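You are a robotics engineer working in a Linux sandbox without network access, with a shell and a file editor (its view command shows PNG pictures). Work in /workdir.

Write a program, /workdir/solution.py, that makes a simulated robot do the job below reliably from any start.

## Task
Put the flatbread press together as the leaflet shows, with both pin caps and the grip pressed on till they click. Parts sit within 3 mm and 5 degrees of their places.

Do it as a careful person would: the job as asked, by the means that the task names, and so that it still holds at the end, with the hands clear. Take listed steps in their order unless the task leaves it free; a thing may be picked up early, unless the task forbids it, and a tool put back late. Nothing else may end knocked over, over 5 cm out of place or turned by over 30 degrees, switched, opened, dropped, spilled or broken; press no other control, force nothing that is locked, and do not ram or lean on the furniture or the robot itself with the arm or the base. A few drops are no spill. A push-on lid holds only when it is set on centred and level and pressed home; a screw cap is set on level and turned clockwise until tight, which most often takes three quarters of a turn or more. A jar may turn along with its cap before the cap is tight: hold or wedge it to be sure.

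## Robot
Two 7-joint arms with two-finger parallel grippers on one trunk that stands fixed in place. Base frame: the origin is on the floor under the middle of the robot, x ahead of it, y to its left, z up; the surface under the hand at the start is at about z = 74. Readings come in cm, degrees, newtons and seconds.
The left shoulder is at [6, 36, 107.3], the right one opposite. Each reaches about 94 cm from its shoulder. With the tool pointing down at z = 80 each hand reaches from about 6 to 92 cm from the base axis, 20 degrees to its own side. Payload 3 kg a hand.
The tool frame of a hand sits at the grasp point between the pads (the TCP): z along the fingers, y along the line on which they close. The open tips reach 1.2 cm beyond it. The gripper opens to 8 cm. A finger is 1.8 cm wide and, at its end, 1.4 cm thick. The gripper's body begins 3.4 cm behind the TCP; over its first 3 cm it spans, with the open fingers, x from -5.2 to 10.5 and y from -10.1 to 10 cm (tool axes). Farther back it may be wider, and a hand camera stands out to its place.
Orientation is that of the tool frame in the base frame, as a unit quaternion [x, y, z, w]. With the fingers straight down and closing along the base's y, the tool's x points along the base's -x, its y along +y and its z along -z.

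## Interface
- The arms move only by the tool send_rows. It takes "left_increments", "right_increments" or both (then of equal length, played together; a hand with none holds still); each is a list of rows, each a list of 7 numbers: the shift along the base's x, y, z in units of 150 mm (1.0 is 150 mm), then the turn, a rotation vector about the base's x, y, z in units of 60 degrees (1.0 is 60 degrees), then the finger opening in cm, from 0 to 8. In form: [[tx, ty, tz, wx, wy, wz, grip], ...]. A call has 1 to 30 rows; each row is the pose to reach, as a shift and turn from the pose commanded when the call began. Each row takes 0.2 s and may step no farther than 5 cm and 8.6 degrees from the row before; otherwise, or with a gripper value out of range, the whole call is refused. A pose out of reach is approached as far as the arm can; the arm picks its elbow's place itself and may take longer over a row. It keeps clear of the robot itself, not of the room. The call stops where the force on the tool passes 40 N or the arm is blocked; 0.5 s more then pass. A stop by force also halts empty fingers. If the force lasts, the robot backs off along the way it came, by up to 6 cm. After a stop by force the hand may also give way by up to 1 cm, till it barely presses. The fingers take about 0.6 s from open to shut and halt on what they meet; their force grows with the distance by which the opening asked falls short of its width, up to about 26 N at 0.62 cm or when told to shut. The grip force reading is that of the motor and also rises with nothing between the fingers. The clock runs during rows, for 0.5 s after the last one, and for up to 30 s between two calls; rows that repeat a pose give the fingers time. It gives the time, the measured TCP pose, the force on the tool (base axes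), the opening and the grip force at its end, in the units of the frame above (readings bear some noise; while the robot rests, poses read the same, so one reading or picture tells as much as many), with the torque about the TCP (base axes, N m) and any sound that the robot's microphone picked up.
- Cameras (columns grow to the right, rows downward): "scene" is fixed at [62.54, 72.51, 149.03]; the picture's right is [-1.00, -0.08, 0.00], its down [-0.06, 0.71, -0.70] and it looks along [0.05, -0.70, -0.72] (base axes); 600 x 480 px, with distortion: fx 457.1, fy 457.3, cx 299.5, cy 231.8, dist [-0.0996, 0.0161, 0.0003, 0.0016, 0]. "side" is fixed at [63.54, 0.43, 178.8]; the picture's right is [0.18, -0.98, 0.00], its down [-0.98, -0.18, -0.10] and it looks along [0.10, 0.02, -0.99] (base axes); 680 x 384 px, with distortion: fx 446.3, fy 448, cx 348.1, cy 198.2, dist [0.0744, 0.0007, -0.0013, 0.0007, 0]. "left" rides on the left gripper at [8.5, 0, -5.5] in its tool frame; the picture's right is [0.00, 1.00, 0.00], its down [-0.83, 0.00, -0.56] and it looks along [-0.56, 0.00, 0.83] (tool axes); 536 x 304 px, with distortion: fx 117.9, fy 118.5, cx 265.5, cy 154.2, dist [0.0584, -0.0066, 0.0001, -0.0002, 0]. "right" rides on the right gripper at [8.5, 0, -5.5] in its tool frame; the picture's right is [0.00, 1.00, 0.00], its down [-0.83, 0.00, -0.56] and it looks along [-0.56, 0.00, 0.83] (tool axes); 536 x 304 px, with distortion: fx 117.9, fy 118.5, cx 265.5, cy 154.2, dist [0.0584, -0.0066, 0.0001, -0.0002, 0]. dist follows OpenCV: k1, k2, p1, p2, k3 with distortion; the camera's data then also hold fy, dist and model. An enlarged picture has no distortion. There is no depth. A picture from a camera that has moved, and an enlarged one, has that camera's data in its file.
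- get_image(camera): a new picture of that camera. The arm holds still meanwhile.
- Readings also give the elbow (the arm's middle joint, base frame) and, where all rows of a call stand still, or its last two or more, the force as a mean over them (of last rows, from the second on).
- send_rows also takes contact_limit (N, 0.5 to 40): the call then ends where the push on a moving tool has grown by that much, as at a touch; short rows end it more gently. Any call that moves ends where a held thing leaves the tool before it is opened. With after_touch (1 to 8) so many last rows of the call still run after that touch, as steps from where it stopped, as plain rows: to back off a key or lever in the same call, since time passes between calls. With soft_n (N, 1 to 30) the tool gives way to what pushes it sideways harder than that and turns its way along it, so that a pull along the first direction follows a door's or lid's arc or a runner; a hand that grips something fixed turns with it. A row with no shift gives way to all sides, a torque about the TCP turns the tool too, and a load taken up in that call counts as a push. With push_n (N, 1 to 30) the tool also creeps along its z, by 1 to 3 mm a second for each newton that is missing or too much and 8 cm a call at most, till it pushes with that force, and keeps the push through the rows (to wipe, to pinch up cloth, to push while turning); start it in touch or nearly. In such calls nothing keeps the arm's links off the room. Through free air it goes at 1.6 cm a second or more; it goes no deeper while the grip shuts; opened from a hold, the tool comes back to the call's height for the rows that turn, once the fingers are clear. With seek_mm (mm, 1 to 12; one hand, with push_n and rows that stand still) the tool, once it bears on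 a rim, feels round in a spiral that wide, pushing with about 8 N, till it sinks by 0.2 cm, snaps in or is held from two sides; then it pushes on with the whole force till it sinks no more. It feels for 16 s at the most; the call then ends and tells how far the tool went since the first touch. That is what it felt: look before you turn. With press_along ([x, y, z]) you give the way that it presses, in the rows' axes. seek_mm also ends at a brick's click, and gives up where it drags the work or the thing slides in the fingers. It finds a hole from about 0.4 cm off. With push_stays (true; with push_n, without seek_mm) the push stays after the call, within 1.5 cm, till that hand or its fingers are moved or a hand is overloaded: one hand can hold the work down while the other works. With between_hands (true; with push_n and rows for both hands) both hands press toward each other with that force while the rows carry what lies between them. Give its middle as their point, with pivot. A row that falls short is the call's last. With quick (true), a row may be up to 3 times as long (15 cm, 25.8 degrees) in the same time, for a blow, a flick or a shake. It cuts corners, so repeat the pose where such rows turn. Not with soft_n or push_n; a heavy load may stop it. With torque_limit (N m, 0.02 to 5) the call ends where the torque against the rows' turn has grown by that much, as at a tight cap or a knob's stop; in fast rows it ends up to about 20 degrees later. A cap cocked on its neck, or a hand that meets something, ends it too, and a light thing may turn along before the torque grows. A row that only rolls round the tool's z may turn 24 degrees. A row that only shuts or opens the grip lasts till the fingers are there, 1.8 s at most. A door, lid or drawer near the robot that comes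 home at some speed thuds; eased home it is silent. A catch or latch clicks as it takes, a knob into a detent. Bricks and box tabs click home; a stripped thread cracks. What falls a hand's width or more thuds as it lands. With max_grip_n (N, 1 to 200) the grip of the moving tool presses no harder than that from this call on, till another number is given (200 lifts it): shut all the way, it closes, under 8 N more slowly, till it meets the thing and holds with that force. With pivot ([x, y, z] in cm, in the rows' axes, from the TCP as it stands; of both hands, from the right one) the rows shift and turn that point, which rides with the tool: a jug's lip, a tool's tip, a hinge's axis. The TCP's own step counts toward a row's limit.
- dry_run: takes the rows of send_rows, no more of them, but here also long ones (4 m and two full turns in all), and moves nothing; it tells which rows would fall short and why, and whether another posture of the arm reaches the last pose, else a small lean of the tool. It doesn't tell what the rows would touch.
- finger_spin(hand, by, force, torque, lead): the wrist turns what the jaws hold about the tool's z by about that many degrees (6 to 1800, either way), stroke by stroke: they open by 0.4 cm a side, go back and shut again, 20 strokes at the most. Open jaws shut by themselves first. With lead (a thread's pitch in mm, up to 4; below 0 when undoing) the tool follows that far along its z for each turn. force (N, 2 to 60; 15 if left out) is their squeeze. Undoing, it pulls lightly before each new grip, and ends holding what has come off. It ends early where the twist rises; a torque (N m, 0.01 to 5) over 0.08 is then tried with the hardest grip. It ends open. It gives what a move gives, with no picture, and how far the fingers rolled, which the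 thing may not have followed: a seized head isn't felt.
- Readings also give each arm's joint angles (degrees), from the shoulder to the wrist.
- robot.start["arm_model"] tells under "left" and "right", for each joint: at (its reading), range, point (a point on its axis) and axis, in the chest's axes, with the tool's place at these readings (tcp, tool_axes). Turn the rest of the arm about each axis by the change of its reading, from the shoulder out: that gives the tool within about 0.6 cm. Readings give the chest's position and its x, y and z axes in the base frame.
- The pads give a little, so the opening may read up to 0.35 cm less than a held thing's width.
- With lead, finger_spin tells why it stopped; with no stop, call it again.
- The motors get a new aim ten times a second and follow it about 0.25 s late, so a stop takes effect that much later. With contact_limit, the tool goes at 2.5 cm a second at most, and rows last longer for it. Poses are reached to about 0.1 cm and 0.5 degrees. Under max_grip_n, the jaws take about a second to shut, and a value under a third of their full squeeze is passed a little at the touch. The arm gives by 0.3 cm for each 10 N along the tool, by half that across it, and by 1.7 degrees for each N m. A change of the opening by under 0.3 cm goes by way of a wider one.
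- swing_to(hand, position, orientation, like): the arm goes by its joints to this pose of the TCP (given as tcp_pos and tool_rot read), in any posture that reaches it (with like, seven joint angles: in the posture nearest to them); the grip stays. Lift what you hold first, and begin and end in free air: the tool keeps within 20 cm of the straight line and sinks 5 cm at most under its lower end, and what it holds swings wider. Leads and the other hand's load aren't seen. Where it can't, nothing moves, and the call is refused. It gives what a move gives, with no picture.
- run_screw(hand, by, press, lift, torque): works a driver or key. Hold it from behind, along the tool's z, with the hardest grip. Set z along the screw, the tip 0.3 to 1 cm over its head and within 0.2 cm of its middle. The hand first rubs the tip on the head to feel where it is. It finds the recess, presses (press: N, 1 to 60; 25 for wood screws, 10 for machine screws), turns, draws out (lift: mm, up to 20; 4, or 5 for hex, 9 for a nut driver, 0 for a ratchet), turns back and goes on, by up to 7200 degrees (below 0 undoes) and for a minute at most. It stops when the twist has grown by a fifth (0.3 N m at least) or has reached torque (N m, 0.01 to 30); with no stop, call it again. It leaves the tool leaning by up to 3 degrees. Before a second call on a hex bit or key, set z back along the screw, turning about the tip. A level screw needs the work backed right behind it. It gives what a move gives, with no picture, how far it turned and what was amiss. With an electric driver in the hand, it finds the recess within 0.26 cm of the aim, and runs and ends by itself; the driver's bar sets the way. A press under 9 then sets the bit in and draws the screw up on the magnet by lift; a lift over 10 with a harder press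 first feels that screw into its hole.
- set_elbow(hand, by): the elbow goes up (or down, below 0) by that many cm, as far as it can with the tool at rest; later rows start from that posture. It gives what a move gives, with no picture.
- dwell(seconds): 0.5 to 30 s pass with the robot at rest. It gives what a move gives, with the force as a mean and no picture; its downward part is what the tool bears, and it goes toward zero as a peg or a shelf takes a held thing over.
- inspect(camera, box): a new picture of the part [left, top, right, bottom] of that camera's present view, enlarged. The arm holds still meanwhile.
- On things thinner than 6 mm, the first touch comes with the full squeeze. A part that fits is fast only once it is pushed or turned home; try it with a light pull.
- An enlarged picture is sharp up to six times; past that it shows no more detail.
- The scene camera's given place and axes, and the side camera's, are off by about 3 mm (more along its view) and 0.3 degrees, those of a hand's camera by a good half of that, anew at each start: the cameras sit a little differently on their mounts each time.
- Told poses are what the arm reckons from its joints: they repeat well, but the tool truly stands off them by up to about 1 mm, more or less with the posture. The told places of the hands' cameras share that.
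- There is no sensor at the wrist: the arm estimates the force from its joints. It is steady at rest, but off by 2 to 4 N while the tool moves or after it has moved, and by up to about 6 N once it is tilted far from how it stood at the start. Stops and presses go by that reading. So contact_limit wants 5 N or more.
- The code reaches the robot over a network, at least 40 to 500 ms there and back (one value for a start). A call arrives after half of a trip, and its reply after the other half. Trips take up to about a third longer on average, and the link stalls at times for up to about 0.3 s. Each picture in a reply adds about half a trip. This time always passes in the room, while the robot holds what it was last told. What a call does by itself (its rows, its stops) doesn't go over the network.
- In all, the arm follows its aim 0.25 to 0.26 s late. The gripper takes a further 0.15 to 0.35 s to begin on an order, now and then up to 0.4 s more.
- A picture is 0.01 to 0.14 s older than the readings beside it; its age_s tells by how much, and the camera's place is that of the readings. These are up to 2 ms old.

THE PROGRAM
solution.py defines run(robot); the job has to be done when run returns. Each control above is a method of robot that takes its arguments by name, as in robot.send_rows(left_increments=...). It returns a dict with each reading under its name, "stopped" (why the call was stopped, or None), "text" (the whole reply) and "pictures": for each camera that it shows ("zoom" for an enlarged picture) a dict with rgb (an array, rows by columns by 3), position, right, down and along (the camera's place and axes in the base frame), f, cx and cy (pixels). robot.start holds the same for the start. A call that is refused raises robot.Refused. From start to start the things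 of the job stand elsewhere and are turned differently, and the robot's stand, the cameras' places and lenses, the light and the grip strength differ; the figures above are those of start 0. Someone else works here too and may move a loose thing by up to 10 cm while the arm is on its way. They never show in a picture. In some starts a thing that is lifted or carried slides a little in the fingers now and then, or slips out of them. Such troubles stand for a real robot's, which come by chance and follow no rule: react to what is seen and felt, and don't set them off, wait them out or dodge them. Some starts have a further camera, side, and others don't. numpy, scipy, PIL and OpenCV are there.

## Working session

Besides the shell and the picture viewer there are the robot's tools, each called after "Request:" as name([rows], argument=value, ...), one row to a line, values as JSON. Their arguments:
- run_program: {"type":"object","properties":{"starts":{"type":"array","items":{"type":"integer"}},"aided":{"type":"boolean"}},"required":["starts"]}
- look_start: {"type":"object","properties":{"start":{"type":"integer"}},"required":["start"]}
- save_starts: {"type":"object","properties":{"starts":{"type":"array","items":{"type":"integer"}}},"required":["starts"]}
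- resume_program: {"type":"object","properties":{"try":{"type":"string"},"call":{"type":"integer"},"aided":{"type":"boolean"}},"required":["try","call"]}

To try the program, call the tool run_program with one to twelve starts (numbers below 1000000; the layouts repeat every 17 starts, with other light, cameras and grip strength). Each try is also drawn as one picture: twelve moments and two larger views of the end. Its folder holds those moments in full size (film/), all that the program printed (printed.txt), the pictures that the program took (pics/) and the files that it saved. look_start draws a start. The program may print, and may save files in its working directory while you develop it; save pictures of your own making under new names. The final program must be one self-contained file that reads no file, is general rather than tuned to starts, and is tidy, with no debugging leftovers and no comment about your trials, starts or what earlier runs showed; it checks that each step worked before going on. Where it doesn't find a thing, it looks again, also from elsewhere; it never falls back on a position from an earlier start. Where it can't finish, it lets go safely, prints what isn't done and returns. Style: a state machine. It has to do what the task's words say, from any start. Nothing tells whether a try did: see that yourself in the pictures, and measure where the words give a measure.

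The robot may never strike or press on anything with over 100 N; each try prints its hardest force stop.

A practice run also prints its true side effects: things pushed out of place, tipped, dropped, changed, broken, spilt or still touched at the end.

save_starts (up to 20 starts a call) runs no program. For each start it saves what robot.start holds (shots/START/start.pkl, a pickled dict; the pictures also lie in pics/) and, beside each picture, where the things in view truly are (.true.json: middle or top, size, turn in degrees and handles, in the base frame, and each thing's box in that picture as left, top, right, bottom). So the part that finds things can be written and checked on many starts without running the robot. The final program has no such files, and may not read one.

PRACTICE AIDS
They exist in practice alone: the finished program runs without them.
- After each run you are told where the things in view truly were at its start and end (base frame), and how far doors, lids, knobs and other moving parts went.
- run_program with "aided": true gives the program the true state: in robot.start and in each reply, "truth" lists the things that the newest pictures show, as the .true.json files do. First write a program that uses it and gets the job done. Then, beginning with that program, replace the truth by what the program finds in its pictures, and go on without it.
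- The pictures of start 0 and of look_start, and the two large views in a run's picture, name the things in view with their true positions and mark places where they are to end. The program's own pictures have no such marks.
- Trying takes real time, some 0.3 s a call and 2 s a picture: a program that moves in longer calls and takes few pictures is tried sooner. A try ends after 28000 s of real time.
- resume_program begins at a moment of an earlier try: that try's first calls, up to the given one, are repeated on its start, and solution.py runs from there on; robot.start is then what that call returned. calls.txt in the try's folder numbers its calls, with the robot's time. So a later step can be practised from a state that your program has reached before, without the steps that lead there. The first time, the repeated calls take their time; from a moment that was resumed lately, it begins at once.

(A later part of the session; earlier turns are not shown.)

```bash
cd /workdir && cat src/d_arm.py src/e_plan.py
```

```text
# ---------------------------------------------------------------- the arms

class Trouble(Exception):
    """Something did not go as it should."""


class Lost(Trouble):
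    """A thing is no longer where it was thought to be."""


def upright(x, y, z, spin=0.0):
    return shift(x, y, z) @ turn(Z, spin) @ DOWN


def raised(pose, height):
    return shift(z=height) @ pose


class Arm:
    """One arm with its hand and camera. The aim is the pose that it was last told to take."""

    def __init__(self, robot, side):
        self.robot, self.side = robot, side
        self.sign = 1 if side == "left" else -1
        self.park = upright(57, 43 * self.sign, 88)
        self.mount, self.gains = MOUNT, (1, 1, 1)
        self.load, self.sounds, self.bias = None, [], np.zeros(3)
        reading = robot.dwell(seconds=0.5)
        self.shoulder = np.array(reading["chest position"]) + (6, 36 * self.sign, 0)
        self.read(reading)
        self.opening = min(self.gap, 8.0)
        self.wide = Picture(robot.get_image(camera=side)["pictures"][side])
        self.aim = self.wide.pose @ inverse(MOUNT)
        self.bias, self.pose = self.aim[:3, 3] - self.pose[:3, 3], self.aim

    def read(self, reply):
        axes = Rotation.from_quat(reply[f"{self.side}_tool_rot"]).as_matrix()
        self.pose = frame(reply[f"{self.side}_tcp_pos"] + self.bias, axes)
        self.force = np.array(reply[f"{self.side}_contact_force"])
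        self.gap = reply[f"{self.side}_finger_gap"]
        self.sounds += [line for line in reply["text"].splitlines() if line.startswith("heard")]

    def solids(self, pose=None):
        return placed(hand_solids(round(self.gap, 1)), self.pose if pose is None else pose)

    def _lean_and_spin(self, pose):
        """The tool's lean from upright as a rotation vector, its spin, and the wrist's share of that."""
        lean = unit(np.cross(-Z, pose[:3, 2])) * math.degrees(math.acos(np.clip(-pose[2, 2], -1, 1)))
        out = pose[:3, 3] - self.shoulder
        middle = math.degrees(math.atan2(out[1], out[0])) - 45 * self.sign
        twist = (heading(turn(lean, -1) @ pose @ DOWN) - middle + 180) % 360 - 180
        return lean, middle + twist, twist

    def strain(self, pose):
        """How awkward a pose is for the arm; infinite if it is out of reach."""
        lean, _, twist = self._lean_and_spin(pose)
        wrist = (pose[:3, 3] - self.shoulder) @ pose[:3, :3] - 20.7 * Z
        spare = 71.6 - math.hypot(wrist[2], math.hypot(*wrist[:2]) - 8.8)
        if spare < 0.3 or abs(twist) > 152 or lean @ lean > 56 ** 2:
            return math.inf
        return lean @ lean / 30 ** 2 + 1 / spare

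    def between(self, start, end, step):
        """Poses from one to the other, by the way round that the wrist can go."""
        ends = [np.r_[pose[:3, 3], np.hstack(self._lean_and_spin(pose)[:2])] for pose in (start, end)]
        change = ends[1] - ends[0]
        count = math.ceil(max(np.linalg.norm(change[:3]) / step, np.linalg.norm(change[3:]) / 7, 0.1))
        return [frame(v[:3]) @ turn(v[3:6], 1) @ turn(Z, v[6]) @ DOWN
                for v in np.linspace(*ends, count + 1)[1:]]

    def rows(self, poses):
        changes = (difference(self.aim, pose) for pose in poses)
        return [[*map(float, offset / 15), *map(float, rotation / 60), float(self.opening)]
                for offset, rotation in changes]

    def follow(self, poses, **options):
        """Plays the poses; tells whether the last was reached without a stop."""
        reply = self.robot.send_rows(**{f"{self.side}_increments": self.rows(poses)}, **options)
        self.read(reply)
        fell_short = "out of reach" in reply["text"]
        self.aim = self.pose if reply["stopped"] or fell_short else poses[-1]
        if self.load and self.gap < self.load.kind.width - 0.5:
            name, self.load = self.load.kind.name, None
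            raise Lost(f"the {name} slipped out of the fingers")
        return not reply["stopped"] and apart(self.aim, poses[-1])[0] < 0.3

    def move(self, goal, step=3.5, touch=None):
        """Goes straight to the goal. With a touch force, tells whether it got there untouched."""
        poses = self.between(self.aim, goal, min(step, 2.5) if self.load else step)
        options = {"contact_limit": touch} if touch else {}
        arrived = all(self.follow(poses[i:i + 24], **options) for i in range(0, len(poses), 24))
        if not arrived and not touch:
            raise Trouble(f"the {self.side} arm was stopped on its way")
        return arrived

    def set_fingers(self, opening):
        self.opening, self.load = opening, None
        self.follow([self.aim])

    def look(self, points, screens=()):
        """An enlarged picture of the part of the view that holds the points."""
        self.wide.pose = self.pose @ self.mount
        pixels = self.wide.project(points)
        low, high = (np.clip(p, 0, self.wide.size - 1) for p in (pixels.min(axis=0), pixels.max(axis=0)))
        half = np.maximum((high - low) / 2, self.wide.size / 12)
        middle = np.clip((low + high) / 2, half, self.wide.size - 1 - half)
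        box = [int(v) for v in (*(middle - half), *(middle + half))]
        data = self.robot.inspect(camera=self.side, box=box)["pictures"]["zoom"]
        self.aim = self.pose = Picture.told_pose(data) @ inverse(MOUNT)
        return Picture(data, self.pose @ self.mount, self.gains, [*self.solids()[:5], *screens])

    def calibrate(self):
        """Finds how the camera sits, and its colour cast, from the open fingers."""
        picture = self.look(apply(self.pose, [(2, -6, 2), (2, 6, 2), (0, -6, -1), (0, 6, -1)]))
        picture.pose, picture.screens = MOUNT, []
        pads, spread = placed(OPEN_PADS, inverse(MOUNT)), (0.2, 0.2, 0.3, 0, 0, 0.2)
        fit = best_fit(fit_pose([picture], pads, MOUNT @ shift(x), spread, spacing=0.06) for x in (0, -0.3, 0.3))
        if fit.quality < 0.8:
            return False
        picture.pose = self.mount = MOUNT @ inverse(fit.pose) @ MOUNT
        strips = [(0.9, y, z) for y in (-5.2, 5.2) for z in np.linspace(-0.2, 0.7, 8)]
        white = np.median(picture.sample(picture.project(strips)), axis=0)
        self.gains = np.clip(white.mean() / white, 0.88, 1.14)
        return True
# ---------------------------------------------------------------- planning

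Way = collections.namedtuple("Way", "cost poses margin", defaults=(-0.05,))
Plan = collections.namedtuple("Plan", "cost arm tool grasp")
NO_WAY = Way(math.inf, ())
ROLLS = (0, -4, 4, -8, 8, -12, 12, -16, 16, -20, 20)
LEANS = (0, -10, 10, -20, 20, -30, 30, -38, 38, -45, 45)
FINGER_ROOM = 1.4
OVER_FORK = 2.7


def skin_of(solids, spacing):
    return np.vstack([solid.skin(spacing) for solid in solids])


@functools.lru_cache(maxsize=None)
def hand_skin(width):
    """Points on the fingers, both shut on that width and just opened, and on the rest of the hand."""
    fingers = hand_solids(width)[:4] + (hand_solids(width + FINGER_ROOM)[:4] if width else [])
    return skin_of(fingers, 0.6), skin_of(hand_solids(width)[4:], 1.3)


def clearance(points, obstacles, enough=3.0):
    """The least distance of the points from the table and the obstacles."""
    middle = points.mean(axis=0)
    radius = np.linalg.norm(points - middle, axis=1).max() + enough
    near = (solid.distance(points).min() for solid in obstacles if solid.distance(middle) < radius)
    return min(enough, points[:, 2].min() - TABLE - 0.35, *near)


def crowding(pose, width, obstacles, margin):
    """How cramped the hand is in that pose; infinite if it would touch, or the fingers lack the margin."""
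    fingers, body = (apply(pose, points) for points in hand_skin(width))
    if clearance(fingers, obstacles, 0.5) < margin:
        return math.inf
    room = clearance(body, obstacles, 1.5)
    return 1 / room - 1 / 1.5 if room > 0.25 else math.inf


def easiest(arm, ways, width=0.0, obstacles=None):
    """The way with the least strain and, if obstacles are given, the least crowding."""
    strained = (way._replace(cost=way.cost + max(map(arm.strain, way.poses))) for way in ways)
    best = NO_WAY
    for cost, poses, margin in sorted(strained, key=lambda way: way.cost):
        for pose in poses:
            if cost < best.cost and obstacles is not None:
                cost += crowding(pose, width, obstacles, margin) / len(poses)
        if cost < best.cost:
            best = Way(cost, poses)
    return best


def grasps(kind):
    """The poses of the tool in a part's frame in which it can hold the part, each with a cost."""
    leans = LEANS if kind.stroke else LEANS[:3]
    for hold, depth, lean, spin in itertools.product(kind.holds, kind.depths, leans, (0, 180)):
        cost = depth + max(kind.holds.index(hold) / 5, math.dist(hold, kind.holds[0]) / 4)
        yield cost, shift(*hold) @ turn(Y, lean) @ turn(Z, spin) @ DOWN @ shift(z=-depth)
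    if kind is CAP:
        yield from ((0.5, upright(0, 0, 0.4, spin)) for spin in (-90, 90))


def taking_ways(arm, part, grasp, shunned):
    """The ways to get that grasp. It costs to turn the hand far, to twist a bar or to repeat what failed."""
    on_end = abs(part.pose[2, 0]) > 0.7
    ways = []
    for roll in range(0, 360, 20) if on_end else (0,) if part.kind is PLATE else ROLLS:
        tool = part.pose @ turn(X, roll) @ grasp
        turning, *unlike_failures = (np.abs(tool - pose)[:3, :3].max() for pose in (arm.aim, *shunned))
        twist = 0 if part.kind.stroke else abs(roll)
        ways.append(Way((turning + twist) / 4 + sum(unlike < 0.1 for unlike in unlike_failures), [tool]))
    return ways


def fitting_ways(kind, grasp, home):
    """The ways to fit a part so held: each goes from just before its place to the end of its travel."""
    if abs(grasp[1, 1]) < 0.9 or np.sign(grasp[0, 0]) not in kind.sides:
        return []
    if not kind.stroke:
        return [Way(0.0, [raised(home @ grasp, OVER_FORK), home @ grasp])]
    rests = (0.7, 1.5, 2.3, 3.0) if kind is PIN else (0.0,)
    travels = [np.linspace(kind.stroke + 0.6, rest, 5 if kind is GRIP else 2) for rest in rests]
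    return [Way(backs[-1], [home @ turn(X, roll) @ shift(-back) @ grasp for back in backs], 0.22)
            for roll in ROLLS for backs in travels]


def offering_ways(arm, grasp):
    """The way to hold a toppled lever out so that the other hand can take it by its proper sides."""
    if grasp[0, 0] < 0 or grasp[0, 3] < 11:
        return []
    return [Way(0.0, [shift(57, 0, TABLE + 15) @ turn(X, -45 * arm.sign) @ grasp])]


def plan_taking(arms, part, obstacles, uses, shunned=()):
    """The best arm and grasp to take the part such that one of uses(arm, grasp) can follow."""
    options = []
    for arm, (cost, grasp) in itertools.product(arms, grasps(part.kind)):
        taking = taking_ways(arm, part, grasp, shunned)
        bound = cost + easiest(arm, taking).cost
        if bound < math.inf:
            using = uses(arm, grasp)
            options.append((bound + easiest(arm, using).cost, cost, arm, grasp, taking, using))
    best = Plan(math.inf, None, None, None)
    for bound, cost, arm, grasp, taking, using in sorted(options, key=lambda option: option[0]):
        if bound >= best.cost:
            break
        way = easiest(arm, taking, part.kind.width, obstacles)
        if cost + way.cost < best.cost:
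            cost += way.cost + easiest(arm, using, part.kind.width, obstacles).cost
            if cost < best.cost:
                best = Plan(cost, arm, way.poses[0], grasp)
    return best if best.arm else None


def free_spots(kind, home, obstacles, near):
    """Bare places on the table where a part can lie turned as it is to be fitted, the best first."""
    skin = apply(turn(Z, heading(home)), skin_of(kind.solids, 1.0))
    spots = table_grid(2.5, TABLE - skin[:, 2].min())
    spots = spots[spots[:, 0] + skin[:, 0].min() > 54]
    distances = np.linalg.norm((spots + skin.mean(axis=0) - near)[:, :2], axis=1)
    scored = []
    for i in np.argsort(distances)[:250]:
        room = min(solid.distance(skin + spots[i]).min() for solid in obstacles)
        if room > 1.5:
            scored.append((distances[i] + 30 / room, frame(spots[i]) @ turn(Z, heading(home))))
    return [pose for _, pose in sorted(scored, key=lambda entry: entry[0])[:24:3]]


def laying_ways(kind, grasp, spots):
    """The ways to lay a part down. A cap may be let go askew, to tip onto its side."""
    tips = (0, -25, 25) if kind is CAP else (0,)
    return [Way(rank / 4 + abs(tip) / 15 + 8 * fall, [raised(spot, abs(tip) / 70 + fall) @ turn(Y, tip) @ grasp])
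            for rank, spot in enumerate(spots) for tip in tips for fall in (0, 0.2, 0.4)]


def bracing_ways(pin_home):
    """The ways to bear on the head of a pin with shut fingers: from where it may jut out till it is home."""
    tips = skin_of(hand_solids(0.0)[:2], 0.2)
    for slew, roll, lean, spin in itertools.product((0, -30, -55), (0, -10, 10), (-25, -35, -45), (0, 180)):
        tool = turn(Z, slew) @ turn(X, roll) @ turn(Y, lean) @ turn(Z, spin) @ DOWN
        points = apply(tool, tips)
        foremost = points[:, 0].max()
        _, y, z = points[points[:, 0] > foremost - 0.2].mean(axis=0)
        yield Way(abs(slew) / 30, [pin_home @ shift(-0.9 - foremost - back, -y, -z) @ tool for back in (3.8, 0.3)])


def transit_height(arm, goal, obstacles):
    """The lowest height at which hand and load pass clear over to the goal."""
    points = skin_of(hand_solids(round(arm.gap, 1)) + solids_of([arm.load] if arm.load else []), 1.5)
    rooms = {}
    for height in np.arange(min(arm.aim[2, 3], goal[2, 3]), 110, 2.0):
        ends = (raised(pose, max(height - pose[2, 3], 0)) for pose in (arm.aim, goal))
        rooms[height] = min(clearance(apply(pose, points), obstacles, 1.5) for pose in arm.between(*ends, 2.0))
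        if rooms[height] >= 1.2:
            break
    return max(rooms, key=rooms.get)
```

```bash
cd /workdir && sed -n 1,310p src/f_job.py
```

```text
# ---------------------------------------------------------------- the job

HOVER = TABLE + 11
GOOD_FIT = 0.55
SURVEY_PLACES = (((70, 24), (70, -16)), ((62, 8), (63, -30)), ((72, 38), (66, -4)))
SIDESTEPS = ((0, 0), (0, 0), (0, 0.25), (0, -0.25), (0.25, 0), (-0.25, 0), (0, 0.5), (0, -0.5))
SAGS = (0, 7, -7, 15, -15, 24, -24, 35, -35)
AWKWARD = 8
MOST_TROUBLES = 10


def around(solids, margin):
    """Points that enclose the solids with a margin."""
    points = skin_of(solids, 3.0)
    return np.vstack([points + margin * offset for offset in (X, Y, -X, -Y)])


def hovering(tool):
    """The pose drawn back along the fingers till it is above everything on the table."""
    return tool @ shift(z=min((HOVER - tool[2, 3]) / tool[2, 2], -6))


class Assembly:
    """The state machine. Each state is a method that returns the next one."""

    def __init__(self, robot):
        self.robot = robot
        self.left, self.right = self.arms = [Arm(robot, side) for side in ("left", "right")]
        self.arm = self.left
        self.base = Thing(BASE, frame())
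        self.part = self.plan = self.way = None
        self.fitted, self.loose, self.shunned = [], [], []
        self.calibrated, self.idle_forces = set(), {}
        self.troubles = self.misses = self.relays = 0
        self.lost_track = True

    def run(self, state):
        while state:
            try:
                state = state()
            except (Trouble, self.robot.Refused) as trouble:
                print(f"Trouble: {trouble}.")
                self.troubles += 1
                self.lost_track |= isinstance(trouble, Lost)
                if state == self.give_up:
                    return
                state = self.recover if self.troubles < MOST_TROUBLES else self.give_up

    # ------------------------------------------------------------ what is known

    @property
    def step(self):
        return STEPS[len(self.fitted)]

    def fitted_part(self, kind):
        return [part for part in self.fitted if part.kind is kind][-1]

    def home(self):
        if self.step.kind is GRIP:
            return self.fitted_part(LEVER).pose @ GRIP_HOME
        return self.base.pose @ self.step.home

    def others(self, *left_out):
        """The solids of all known things but the part in work and those left out."""
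        things = (self.base, *self.fitted, *self.loose)
        return solids_of(thing for thing in things if thing not in (None, self.part, *left_out))

    def move_press(self, pose):
        """Takes the base to stand in that pose; the fitted parts go along with it."""
        change = pose @ inverse(self.base.pose)
        self.base.pose = pose
        for part in self.fitted:
            part.pose = change @ part.pose

    def other_arm(self, arm):
        return self.right if arm is self.left else self.left

    def shortfall(self):
        """How far the part is short of its place along its way there; infinite if it is off that way."""
        kind, offset = self.part.kind, inverse(self.home()) @ self.part.pose
        if kind.stroke:
            lined_up = math.hypot(*offset[1:3, 3]) < 0.5 and offset[0, 0] > 0.97 and offset[0, 3] < 0.6
            return -offset[0, 3] if lined_up else math.inf
        hinge = kind.solids[1].pose
        distance, angle = apart(hinge, offset @ hinge)
        return 0.0 if kind is self.step.kind and distance < 0.45 and angle < 4 else math.inf

    def off_middle(self, pose):
        """How far to the left of the base's middle line a pose is."""
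        return (inverse(self.base.pose) @ pose)[1, 3]

    def plan_part(self, part, doubt=0.0):
        """How to take a part so as to fit it, or else so as to lay it down for a better grasp.

        A part that was only seen from afar may lie higher than it seemed, by the doubt.
        """
        def plan_for(uses):
            return plan_taking(self.arms, Thing(kind, raised(part.pose, doubt)), self.others(), uses, self.shunned)

        self.part, kind, home = part, part.kind, self.home()
        if kind is TOPPLED_LEVER:
            plan = plan_for(offering_ways)
        else:
            plan = plan_for(lambda _, grasp: fitting_ways(kind, grasp, home))
        if plan and (plan.cost < AWKWARD or self.relays):
            return plan
        spots = self.relay_spots()
        relay = plan_for(lambda _, grasp: laying_ways(kind, grasp, spots))
        return relay._replace(cost=relay.cost + AWKWARD) if relay else plan

    def relay_spots(self):
        near = self.part.pose[:3, 3] if self.part.kind is PLATE else (60, 0, TABLE)
        return free_spots(self.part.kind, self.home(), self.others(), near)

    # ------------------------------------------------------------ moving and measuring

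    def travel(self, arm, goal):
        """Goes up, across and down to the goal."""
        obstacles = self.others() + self.other_arm(arm).solids()
        if self.part and not self.arm.load:
            obstacles += solids_of([self.part])
        height = transit_height(arm, goal, obstacles)
        for pose in [raised(end, max(height - end[2, 3], 0)) for end in (arm.aim, goal)] + [goal]:
            if max(apart(arm.aim, pose)) > 0.5:
                arm.move(pose)

    def send_away(self, arm):
        if apart(arm.aim, arm.park)[0] > 2:
            self.travel(arm, arm.park)

    def draw_back(self, arm):
        """Lets go of anything between the fingers and backs out along them."""
        if arm.gap > 0.5:
            arm.set_fingers(min(8.0, max(arm.opening, arm.gap + FINGER_ROOM * (arm.opening == 0))))
        if arm.aim[2, 3] < HOVER - 1:
            arm.move(hovering(arm.aim), 2.0)

    def two_views(self, hover, solids):
        """Pictures of the solids from beside the hovering pose and from the pose itself."""
        arm = self.arm
        across = unit(hover[:3, 1] * (1, 1, 0))
        across *= 7 if across @ (arm.shoulder - hover[:3, 3]) > 0 else -7
        pictures = []
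        for pose in (frame(across) @ hover, hover):
            self.travel(arm, pose)
            if arm.opening < 8:
                arm.set_fingers(8.0)
            pictures.append(arm.look(around(solids, 2.5)))
        return pictures

    def search(self, pictures, kind):
        """Seeks a thing that is not yet known, and a part on the base if it is nowhere else."""
        fit = seek(pictures, kind, self.others(), self.others())
        if fit.quality < GOOD_FIT and kind.holds and not kind.stroke:
            fit = seek(pictures, kind, self.others(), self.others(self.base))
        return fit

    def fit_part(self, pictures, kind, guess):
        """Fits a part as resting the way it commonly does, unless it clearly leans otherwise."""
        free = fit_lying(pictures, kind, guess, self.others())
        on_its_tip = kind is PIN and free.pose[2, 3] < TABLE + PIN.height
        resting = best_fit(fit_lying(pictures, kind, raised(free.pose, height), self.others(), slope=5 * on_its_tip)
                           for height in (0, 0.5))
        return resting if resting.quality > free.quality - 0.08 else free

    def measure_part(self, pictures):
        """Measures the part where it is thought to be, or else wherever the pictures show it."""
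        kinds = (LEVER, TOPPLED_LEVER) if self.step.kind is LEVER else (self.step.kind,)
        fits = {kind: self.fit_part(pictures, kind, self.part.pose) for kind in kinds}
        if best_fit(fits.values()).quality < 0.75:
            found = self.search(pictures, self.step.kind)
            for kind in kinds if found.quality else ():
                fit = self.fit_part(pictures, kind, found.pose)
                if fit.quality > fits[kind].quality + 0.1 * (fits[kind].quality > GOOD_FIT):
                    fits[kind] = fit
        kind = max(kinds, key=lambda each: fits[each].quality)
        pose, quality, *_ = fits[kind]
        if quality < GOOD_FIT - 0.03 * min(self.troubles, 5):
            raise Lost(f"the {kind.name} is not where it was last seen")
        pose = raised(pose, max(TABLE - apply(pose, kind.solids[0].skin(1.0))[:, 2].min(), 0))
        self.part.kind, self.part.pose = kind, along(pose[:3, 3], pose[:3, 0]) if kind.stroke else pose
        if kind.seam:
            self.find_mouth(pictures)

    def find_mouth(self, pictures):
        """Turns a cap or the grip so that its x points out of its mouth."""
        poses = (self.part.pose, self.part.pose @ turn(Z, 180))
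        for self.part.pose in sorted(poses, key=lambda pose: mouth_evidence(pictures, self.part.kind, pose)):
            if self.shortfall() < self.part.kind.stroke:
                break

    def measure_load(self, picture):
        """Finds how the part sits in the fingers; tells whether it was found."""
        arm, load = self.arm, self.arm.load
        best = Fit()
        for sag in SAGS[:1] if load.kind is CAP else SAGS:
            fit = fit_pose([picture], load.kind.solids, arm.pose @ turn(Y, sag) @ load.pose,
                           (0.1, 0.05, 0.1, 0, 1.5, 0.5), self.others(), spacing=0.15)
            if fit.quality > best.quality + 0.15:
                best = fit
            if best.quality > 0.7:
                break
        if best.quality > 0.45:
            load.pose = inverse(arm.pose) @ best.pose
        return best.quality > 0.45

    def measure_press(self, pictures, play=1.0):
        spread = play * np.array((0.5, 0.5, 0, 0, 0, 2))
        fit = fit_pose(pictures, BASE.solids, self.base.pose, spread, self.others(self.base), 0.3 + 0.6 * play, 0.15)
        if fit.quality > 0.5 and fit.seen > 45:
            self.move_press(fit.pose)
        elif play == 1 or fit.seen > 100:
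            raise Lost("the base is not where it was last seen")

    def measure_hinged(self, pictures, kind):
        """Finds how a pinned part has swung aside within the play of its hinge."""
        part = self.fitted_part(kind)
        home, hinge = self.base.pose @ STEPS[self.fitted.index(part)].home, frame(kind.solids[1].pose[:3, 3])
        fit = fit_pose(pictures, placed(kind.solids, inverse(hinge)), home @ hinge, (0, 0.05, 0, 0, 0, 1.5),
                       self.others(part), spacing=0.15)
        part.pose = fit.pose @ inverse(hinge) if fit.quality > 0.45 else home

    def look_past_load(self, points):
        """A picture in which the held part is measured and then counted as standing in the way."""
        arm = self.arm
        load = placed(solids_of([arm.load]), arm.pose)
        picture = arm.look(np.vstack([points, around(load[-2:], 0.8)]), self.other_arm(arm).solids())
        self.measure_load(picture)
        picture.screens += placed(solids_of([arm.load]), arm.pose)
        return picture

    def look_at_load(self):
        """Measures the held part; tells whether it was found."""
        arm = self.arm
        return self.measure_load(arm.look(around(placed(solids_of([arm.load]), arm.pose), 1.5)))

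    def aim_anew(self):
        """Sets the chosen way of fitting the part by the latest measurements."""
        ways = fitting_ways(self.part.kind, inverse(self.arm.load.pose), self.home())
        chosen = self.way.poses[-1]
        self.way = easiest(self.arm, (Way(sum(apart(chosen, way.poses[-1])), way.poses) for way in ways))
        if not self.way.poses or apart(chosen, self.way.poses[-1])[1] > 6:
            raise Trouble(f"the {self.part.kind.name} has shifted in the fingers")

    def way_left(self):
        """How far the held part has still to slide to its place."""
        return -(inverse(self.home()) @ self.arm.aim @ self.arm.load.pose)[0, 3]

    def pull_off(self):
        """Draws the held part back along its axis, lightly; tells whether it came."""
        arm = self.arm
        start, gone = arm.aim, self.part.kind.stroke - self.way_left()
        if arm.move(frame(-(gone + 0.7) * self.home()[:3, 0]) @ start, 0.2, touch=8):
            return True
        if apart(start, arm.pose)[0] > 0.7:
            raise Trouble(f"the {self.part.kind.name} sticks")
        arm.move(start)
        return False

    def heard_click(self):
        return any("snap" in sound or "click" in sound for arm in self.arms for sound in arm.sounds)

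    # ------------------------------------------------------------ states

    def survey(self):
        """Looks over the table, from further places if need be, till the base and a part are seen."""
        free = [arm for arm in self.arms if not arm.load]
        if self.arm.load:
            self.send_away(self.arm)
        for places in SURVEY_PLACES:
            near, far = [], []
            for arm in sorted(free, key=lambda a: a.sign * (a.aim[1, 3] - places[a is self.right][1])):
                x, y = places[arm is self.right]
                for aside in (-5 * arm.sign, 5 * arm.sign):
                    self.travel(arm, upright(x, y + aside, TABLE + 30) @ turn(Y, 10))
                    if arm.opening < 8:
                        arm.set_fingers(8.0)
                    if arm not in self.calibrated and arm.calibrate():
                        self.calibrated.add(arm)
                    near.append(arm.look([(52, y - 24, TABLE), (52, y + 24, TABLE), (98, y, TABLE + 3)]))
                far.append(arm.look([(85, -35, TABLE), (85, 45, TABLE), (115, 0, TABLE + 10)]))
            if self.calibrated.issuperset(free) and self.recognise(near, far):
                self.lost_track = False
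                return self.carry if self.arm.load else self.choose
        raise Trouble("the base or the next part is not to be seen")

    def recognise(self, near, far):
        """Finds all things anew; tells whether the base and the next part are among them."""
        leaflet = best_fit(seek([picture], LEAFLET, (), ()) for picture in far)
        leaflets = [Thing(LEAFLET, leaflet.pose)] if leaflet.quality > GOOD_FIT else []
        for picture in near:
            picture.screens += solids_of(leaflets)
        fitted = placed(solids_of(self.fitted), inverse(self.base.pose))
        fit = seek(near, dataclasses.replace(BASE, solids=BASE.solids + fitted), (), ())
        unmoved = fit.quality and apart(fit.pose, self.base.pose)[0] < 2
        if fit.quality < (0.3 if unmoved else GOOD_FIT):
            return False
        self.move_press(fit.pose)
        if self.arm.load:
            return True
        self.part, self.loose = None, leaflets
        parts = sorted((step.kind for step in STEPS[len(self.fitted):]), key=lambda kind: kind is PIN)
        for kind in (*parts, BOARD, REST):
            fit = self.search(near, kind)
            if fit.quality > GOOD_FIT:
                self.loose.append(Thing(kind, self.under_parts(fit.pose) if kind is BOARD else fit.pose))
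        return not parts or any(thing.kind is self.step.kind for thing in self.loose)

    def under_parts(self, pose):
        """The board's pose, turned the way round that puts its cradles under the parts."""
```

```bash
cd /workdir && sed -n 470,620p src/f_job.py; cat dev/debug.py; cat dev/rp.py
```

```text
            close = distance < 0.25 and angle < 1
            if kind.stroke or (close and abs(aside) < 0.04):
                break
            arm.move(frame(-aside * self.home()[:3, 1]) @ arm.aim if close else self.way.poses[0])
        return self.slide_on if kind.stroke else self.seat

    def seat(self):
        """Lowers the plate or the lever, swaying a little where its hinge enters the fork."""
        arm, across, down = self.arm, self.home()[:3, 1], self.way.poses[-1]
        sways = SIDESTEPS[self.misses][1] / 2 + 0.12 * np.sin(np.arange(17) * np.pi / 4)
        entry = [frame(sway * across - (0.25 + 0.04 * i) * Z) @ arm.aim for i, sway in enumerate(sways)]
        if arm.follow(entry, contact_limit=10):
            arm.move(raised(down, -0.2), 0.25, touch=6)
        if arm.pose[2, 3] < down[2, 3] + 0.5:
            return self.release
        self.misses += 1
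        arm.move(raised(arm.aim, OVER_FORK + 1), 1.0)
        return self.carry

    def slide_on(self):
        """Slides a pin into its bore, or a cap or the grip onto its end."""
        arm, home, (start, *_, end) = self.arm, self.home(), self.way.poses
        for each in self.arms:
            each.sounds.clear()
        arm.move(frame(home[:3, 1:3] @ SIDESTEPS[self.misses]) @ start, 1.0)
        self.idle_forces[arm] = arm.force
        arm.move(end, 0.25, touch=9)
        if apart(arm.pose, end)[0] < 0.6:
            return self.release if self.part.kind is PIN else self.press
        through_hinge = self.part.kind is PIN and self.way_left() < 2.9
        if through_hinge or not self.pull_off():
            return self.release
        self.misses += 1
        return self.line_up

    def press(self):
        """Presses a cap or the grip on till it clicks; at a cap both hands push alike."""
        axis = self.home()[:3, 0]
        ways = {self.arm: axis}
        if self.part.kind is CAP:
            ways[self.other_arm(self.arm)] = -axis
        for _ in range(30):
            pushes = {arm: (self.idle_forces[arm] - arm.force) @ way for arm, way in ways.items()}
            if self.heard_click():
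                return self.release
            if max(pushes.values()) > 28 or apart(self.arm.pose, self.way.poses[-1])[0] > 0.8:
                break
            arm = min(pushes, key=pushes.get)
            arm.move(frame(0.08 * ways[arm]) @ arm.aim)
        for arm, way in ways.items():
            arm.move(frame(-0.015 * pushes[arm] * way) @ arm.aim)
        if not self.pull_off():
            return self.release
        raise Trouble(f"the {self.part.kind.name} did not click on")

    def release(self):
        """Gets both hands off the part. One that has not clicked is then looked at."""
        self.part.pose = self.arm.pose @ self.arm.load.pose
        self.draw_back(self.other_arm(self.arm))
        self.draw_back(self.arm)
        self.send_away(self.other_arm(self.arm))
        return self.accept if self.part.kind.seam and self.heard_click() else self.check

    def check(self):
        """Looks whether the part sits in its place."""
        kind = self.part.kind
        pictures = self.two_views(self.arm.aim, solids_of([self.part]) + placed(kind.solids, self.home() @ shift(3)))
        self.measure_part(pictures)
        for picture in pictures:
            picture.screens += solids_of([self.part])
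        self.measure_press(pictures)
        if self.shortfall() > (3.5 if kind is PIN else 0.6):
            raise Trouble(f"the {kind.name} does not sit in its place")
        return self.accept

    def accept(self):
        """Counts the step as done."""
        print(f"The {self.step.name} is in place.")
        self.loose = [thing for thing in self.loose if thing is not self.part]
        self.fitted.append(self.part)
        self.part, self.shunned = None, []
        self.troubles = self.relays = 0
        return self.choose

    def true_up(self):
        """Looks at the whole press, and pinches plate and lever into line while they lie askew."""
        pinch = self.base.pose @ shift(1.5, 0, 6.1)
        ways = [Way(0.0, [pinch @ turn(Y, lean) @ turn(Z, spin) @ DOWN]) for lean in (0, -10) for spin in (0, 180)]
        options = {arm: easiest(arm, ways, LEVER.width, solids_of(self.loose)) for arm in self.arms}
        arm = self.arm = min(options, key=lambda each: options[each].cost)
        self.send_away(self.other_arm(arm))
        miss = 0.0
        for pinches, tool in enumerate(options[arm].poses * 6):
            pictures = self.two_views(raised(tool, 10), solids_of([self.base]))
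            self.measure_press(pictures)
            for kind in (PLATE, LEVER):
                self.measure_hinged(pictures, kind)
            plate, lever = self.fitted_part(PLATE).pose, self.fitted_part(LEVER).pose
            if all(abs(self.off_middle(pose)) < 0.13 + 0.025 * pinches for pose in (plate, lever @ GRIP_HOME)):
                return self.finish
            if pinches:
                miss += 0.8 * self.off_middle(lever @ shift(12))
            arm.set_fingers(LEVER.width + 2 * FINGER_ROOM)
            if arm.move(frame(-(self.off_middle(tool) + miss) * self.base.pose[:3, 1]) @ tool, 0.5, touch=8):
                arm.set_fingers(0.0)
            self.draw_back(arm)
        return self.give_up

    def finish(self):
        """Gets the hands clear of the finished press."""
        for arm in self.arms:
            self.send_away(arm)
        print("The press is put together.")

    def recover(self):
        """Gets the hands clear after a trouble and takes the step up again."""
        arm = self.arm
        arm.follow([arm.aim])
        self.draw_back(self.other_arm(arm))
        if not arm.load:
            self.draw_back(arm)
            return self.survey if self.lost_track else self.choose
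        self.part.pose = arm.pose @ arm.load.pose
        if self.shortfall() < self.part.kind.stroke:
            return self.release
        arm.move(raised(arm.aim, max(HOVER - arm.aim[2, 3], 0)))
        if self.misses == len(SIDESTEPS):
            return self.lay_down
        return self.survey if self.lost_track else self.carry

    def give_up(self):
        """Says what is not done, sets down what is held and gets the hands clear."""
        undone = [step.name for step in STEPS[len(self.fitted):]] or ["setting plate and lever in line"]
        print(f"Not done: {', '.join(undone)}.")
        self.draw_back(self.other_arm(self.arm))
        if self.arm.load and self.shortfall() >= self.part.kind.stroke:
            self.travel(self.arm, raised(self.plan.tool, 3))
            self.arm.move(self.plan.tool, 0.3, touch=7)
        self.draw_back(self.arm)
        for arm in self.arms:
            self.send_away(arm)


def run(robot):
    assembly = Assembly(robot)
    assembly.run(assembly.survey)


# ================= development instrumentation (not in the final file)
import pickle as _pk, time as _tm, sys as _sys
np.set_printoptions(precision=2, suppress=True, linewidth=200)
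_S = dict(n=0, truth=[], t=0.0, calls=0)
exec(_TRUTH_SRC)
import builtins as _b
_log = open('log.txt', 'w')
def print(*a, file=None, flush=True):
    _b.print(*a, file=file or _log, flush=True)
    if not file and str(a[0]).startswith(('Trouble', 'Not done', 'The press', 'real')): _b.print('#%d' % _S['calls'], *a)
def _err(kind, pose):
    best = None
    for t in _S['truth']:
        k, T = true_pose(t)
        if k and k.name == kind.name:
            off = {PIN: 3.25, LEVER: 9.95, TOPPLED_LEVER: 9.95, GRIP: -0.15}.get(k, 0)
            c = apply(pose, (1.75, 0, 2) if k is PLATE else (0, 0, 3.85) if k is BASE else (9.65, 0, 13.3) if k is LEAFLET else (off, 0, {BOARD: 1.45, REST: 1.05}.get(k, 0)))
            e = c - t['centre']
            if best is None or np.linalg.norm(e) < np.linalg.norm(best[0]): best = (e, t)
    return ' ERR %s (%s,%s)' % (best[0], best[1]['yaw'], best[1]['tilt']) if best else ''
def _ps(T): return '%s h%.1f p%.1f' % (T[:3, 3], heading(T), math.degrees(math.asin(np.clip(T[2, 0], -1, 1))))
class _Robot:
    def __init__(s, r): s._r = r; s.Refused = r.Refused; s.start = r.start
    def __getattr__(s, name):
        def call(**kw):
            r = getattr(s._r, name)(**kw); _S['calls'] += 1
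            _S['t'] = r.get('t', _S['t'])
            if name == 'inspect':
                _S['truth'] = r.get('truth') or []; _S['data'] = r['pictures']['zoom']
            if name == 'send_rows':
                side = [k for k in kw if 'incr' in k][0].split('_')[0]
                x = [l[:110] for l in r['text'].split('\n') if not l.startswith(('left_', 'right_', 'chest', 't:', 'left joints', 'right joints', 'stops so'))]
                x = ['TOUCH' if 'as was asked' in l else l for l in x]
                if x or 'contact_limit' in kw or _S.get('state') == 'press':
                    print('      #%d' % _S['calls'], side[0], r[side + '_tcp_pos'], 'F', r[side + '_contact_force'], 'gap', r[side + '_finger_gap'], r[side + '_gripper_force'], x or '')
                elif kw[side + '_increments'][-1][-1] == 0 and _S.get('state') == 'pick':
                    print('      #%d' % _S['calls'], side[0], r[side + '_tcp_pos'], 'gap', r[side + '_finger_gap'], r[side + '_gripper_force'])
            return r
        return call
_look = Arm.look
def _look2(self, points, screens=()):
    a = self.pose; p = _look(self, points, screens); _S['n'] += 1; p.n = _S['n']
    print('   look v%d' % p.n, *difference(a, self.pose), file=_flog, flush=True)
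    d = dict(_S['data']); cv2.imwrite('v%03d.png' % p.n, d.pop('rgb')[..., ::-1])
    job = _S['job']
    world = [(t.kind.name, t.pose, t is job.part) for t in (job.base, *job.fitted, *job.loose) if t]
    _pk.dump(dict(data=d, pose=p.pose, tool=self.pose, gap=self.gap, gains=self.gains, truth=_S['truth'], side=self.side, state=_S.get('state'), world=world,
                  part=job.part and (job.part.kind.name, job.part.pose), load=self.load and (self.load.kind.name, self.load.pose), other=(job.other_arm(self).pose, job.other_arm(self).gap)), open('v%03d.pkl' % p.n, 'wb'))
    return p
Arm.look = _look2
_follow = Arm.follow
_flog = open('follow.txt', 'w')
def _follow2(self, poses, **o):
    a = self.aim
    try: return _follow(self, poses, **o)
    finally:
        print('#%d' % _S['calls'], _S.get('state'), self.side[0], len(poses), 'by', *difference(a, poses[-1]), 'err', *difference(poses[-1], self.pose), 'F', self.force, file=_flog, flush=True)
Arm.follow = _follow2
_fit_pose = fit_pose
def fit_pose(*a, **k):
    f = _fit_pose(*a, **k); _S.setdefault('fits', []).append(f); return f
_fit_lying = fit_lying
def fit_lying(*a, **k):
    f = _fit_lying(*a, **k); _S['fits'][-2:] = [f]; return f
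_seek = seek
def seek(pictures, kind, others, known):
    f = _seek(pictures, kind, others, known)
    print('    seek', 'v%d' % pictures[-1].n, kind.name, 'q%.2f' % f.quality, f.pose is not None and _ps(f.pose) + _err(kind, f.pose)); return f
def _wrap(name, show):
    old = getattr(Assembly, name)
    def new(self, *a):
        _S['fits'] = []
        try: return old(self, *a)
        finally:
            b = max(_S['fits'], key=lambda f: f.quality)
            print('   ', name[8:], 'v%d' % _S['n'], 'q%.2f/%.0f' % (b.quality, b.seen), show(self, *a))
    setattr(Assembly, name, new)
def _show_part(s, pics):
    k, T = s.part.kind, s.part.pose
    return k.name + ' TOPPLED' * (k is TOPPLED_LEVER) + ' ' + _ps(T) + _err(k, T) + (' mouth %.2f/%.2f' % (mouth_evidence(pics, k, T), mouth_evidence(pics, k, T @ turn(Z, 180))) if k.seam else '')
_wrap('measure_part', _show_part)
_wrap('measure_load', lambda s, p: 'off ' + _ps(s.plan.grasp @ s.arm.load.pose) + _err(s.part.kind, s.arm.pose @ s.arm.load.pose))
_wrap('measure_press', lambda s, *p: _ps(s.base.pose) + _err(BASE, s.base.pose))
_wrap('measure_hinged', lambda s, p, k: k.name + ' ' + _ps(inverse(s.base.pose) @ s.fitted_part(k).pose) + _err(k, s.fitted_part(k).pose))
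_OBJ = {k.name: k for k in (BASE, BOARD, REST, LEAFLET, PLATE, LEVER, PIN, CAP, GRIP)}
_OBJ['toppled'] = TOPPLED_LEVER
_OBJ.update({c.__name__: c for c in (Thing, Arm, Way, Plan, Picture, Solid, Fit)})
class _P(_pk.Pickler):
    def persistent_id(s, o): return next((k for k, v in _OBJ.items() if v is o), None)
class _U(_pk.Unpickler):
    def persistent_load(s, k): return _OBJ[k]
def _state(name):
    old = getattr(Assembly, name)
    def new(self):
        _S['state'] = name; _S['job'] = self
        extra = ''
        if name == 'pick': l, sp, _ = self.arm._lean_and_spin(self.plan.tool); extra = '%s cost %.1f lean %s spin %.0f' % (self.arm.side, self.plan.cost, l[:2].round(), sp)
        print('[%.0fs #%d] %s' % (_S['t'], _S['calls'], name), extra)
        _P(open('st%d_%s.pkl' % (_S['calls'], name), 'wb')).dump((self.__dict__, _S['n']))
        return old(self)
    setattr(Assembly, name, new)
for _n in 'survey approach pick hand_over carry lay_down brace line_up seat slide_on press release check true_up recover give_up'.split(): _state(_n)
def run(robot):
    t0 = _tm.time(); c0 = _tm.process_time()
    _OBJ['robot'] = _Robot(robot)
    if 'RESUME' in globals():
        job = Assembly.__new__(Assembly); job.__dict__, _S['n'] = _U(open(RESUME, 'rb')).load()
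        n, name = RESUME.split('/st')[-1][:-4].split('_', 1); _S['calls'] = int(n); _S['job'] = job
        if 'experiment' in globals(): return experiment(job)
        job.run(getattr(job, name))
    else:
        job = Assembly(_OBJ['robot']); job.run(job.survey)
    print('real %.0fs cpu %.0fs pictures %d' % (_tm.time() - t0, _tm.process_time() - c0, _S['n']))
# replay helper: V(run,n) -> Picture with .d (saved state)
exec(open('/workdir/dev/load.py').read());exec(open('/workdir/dev/truthpose.py').read())
import time
KINDS={k.name:k for k in (BASE,BOARD,REST,LEAFLET,PLATE,LEVER,PIN,CAP,GRIP)}
def V(run,n):
    f=glob.glob(f'/workdir/runs/{run}*')[0]+'/v%03d'%n
    d=pickle.load(open(f+'.pkl','rb'));data=dict(d['data'],rgb=cv2.imread(f+'.png')[...,::-1])
    p=Picture(data,d['pose'],d['gains'],placed(hand_solids(round(d['gap'],1))[:5],d['tool']));p.d=d;p.n=n
    p.world=[Thing(KINDS[k],T) for k,T,isp in d['world'] if not isp]
    p.part=d['part'] and Thing(KINDS[d['part'][0]],d['part'][1])
    p.load=d['load'] and Thing(KINDS[d['load'][0]],d['tool']@d['load'][1])
    p.true=[true_pose(t) for t in d['truth']]
    return p
def raw(p): return np.clip(p.rgb,0,255).astype(np.uint8).copy()
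def save(ims,name='/tmp/o.png',cols=2,w=800):
    ims=[cv2.resize(i,(w,int(i.shape[0]*w/i.shape[1])),interpolation=cv2.INTER_AREA if i.shape[1]>w else cv2.INTER_CUBIC) for i in ims]
    rows=[]
    for i in range(0,len(ims),cols):
        r=ims[i:i+cols];h=max(a.shape[0] for a in r)
        r=[np.pad(a,((0,h-a.shape[0]),(0,0),(0,0))) for a in r]+[np.zeros((h,w,3),np.uint8)]*(cols-len(r))
        rows.append(np.hstack(r))
    cv2.imwrite(name,np.vstack(rows)[...,::-1])
def ps(T): return '%s h%.1f p%.1f'%(T[:3,3].round(2),heading(T),math.degrees(math.asin(np.clip(T[2,0],-1,1))))
```

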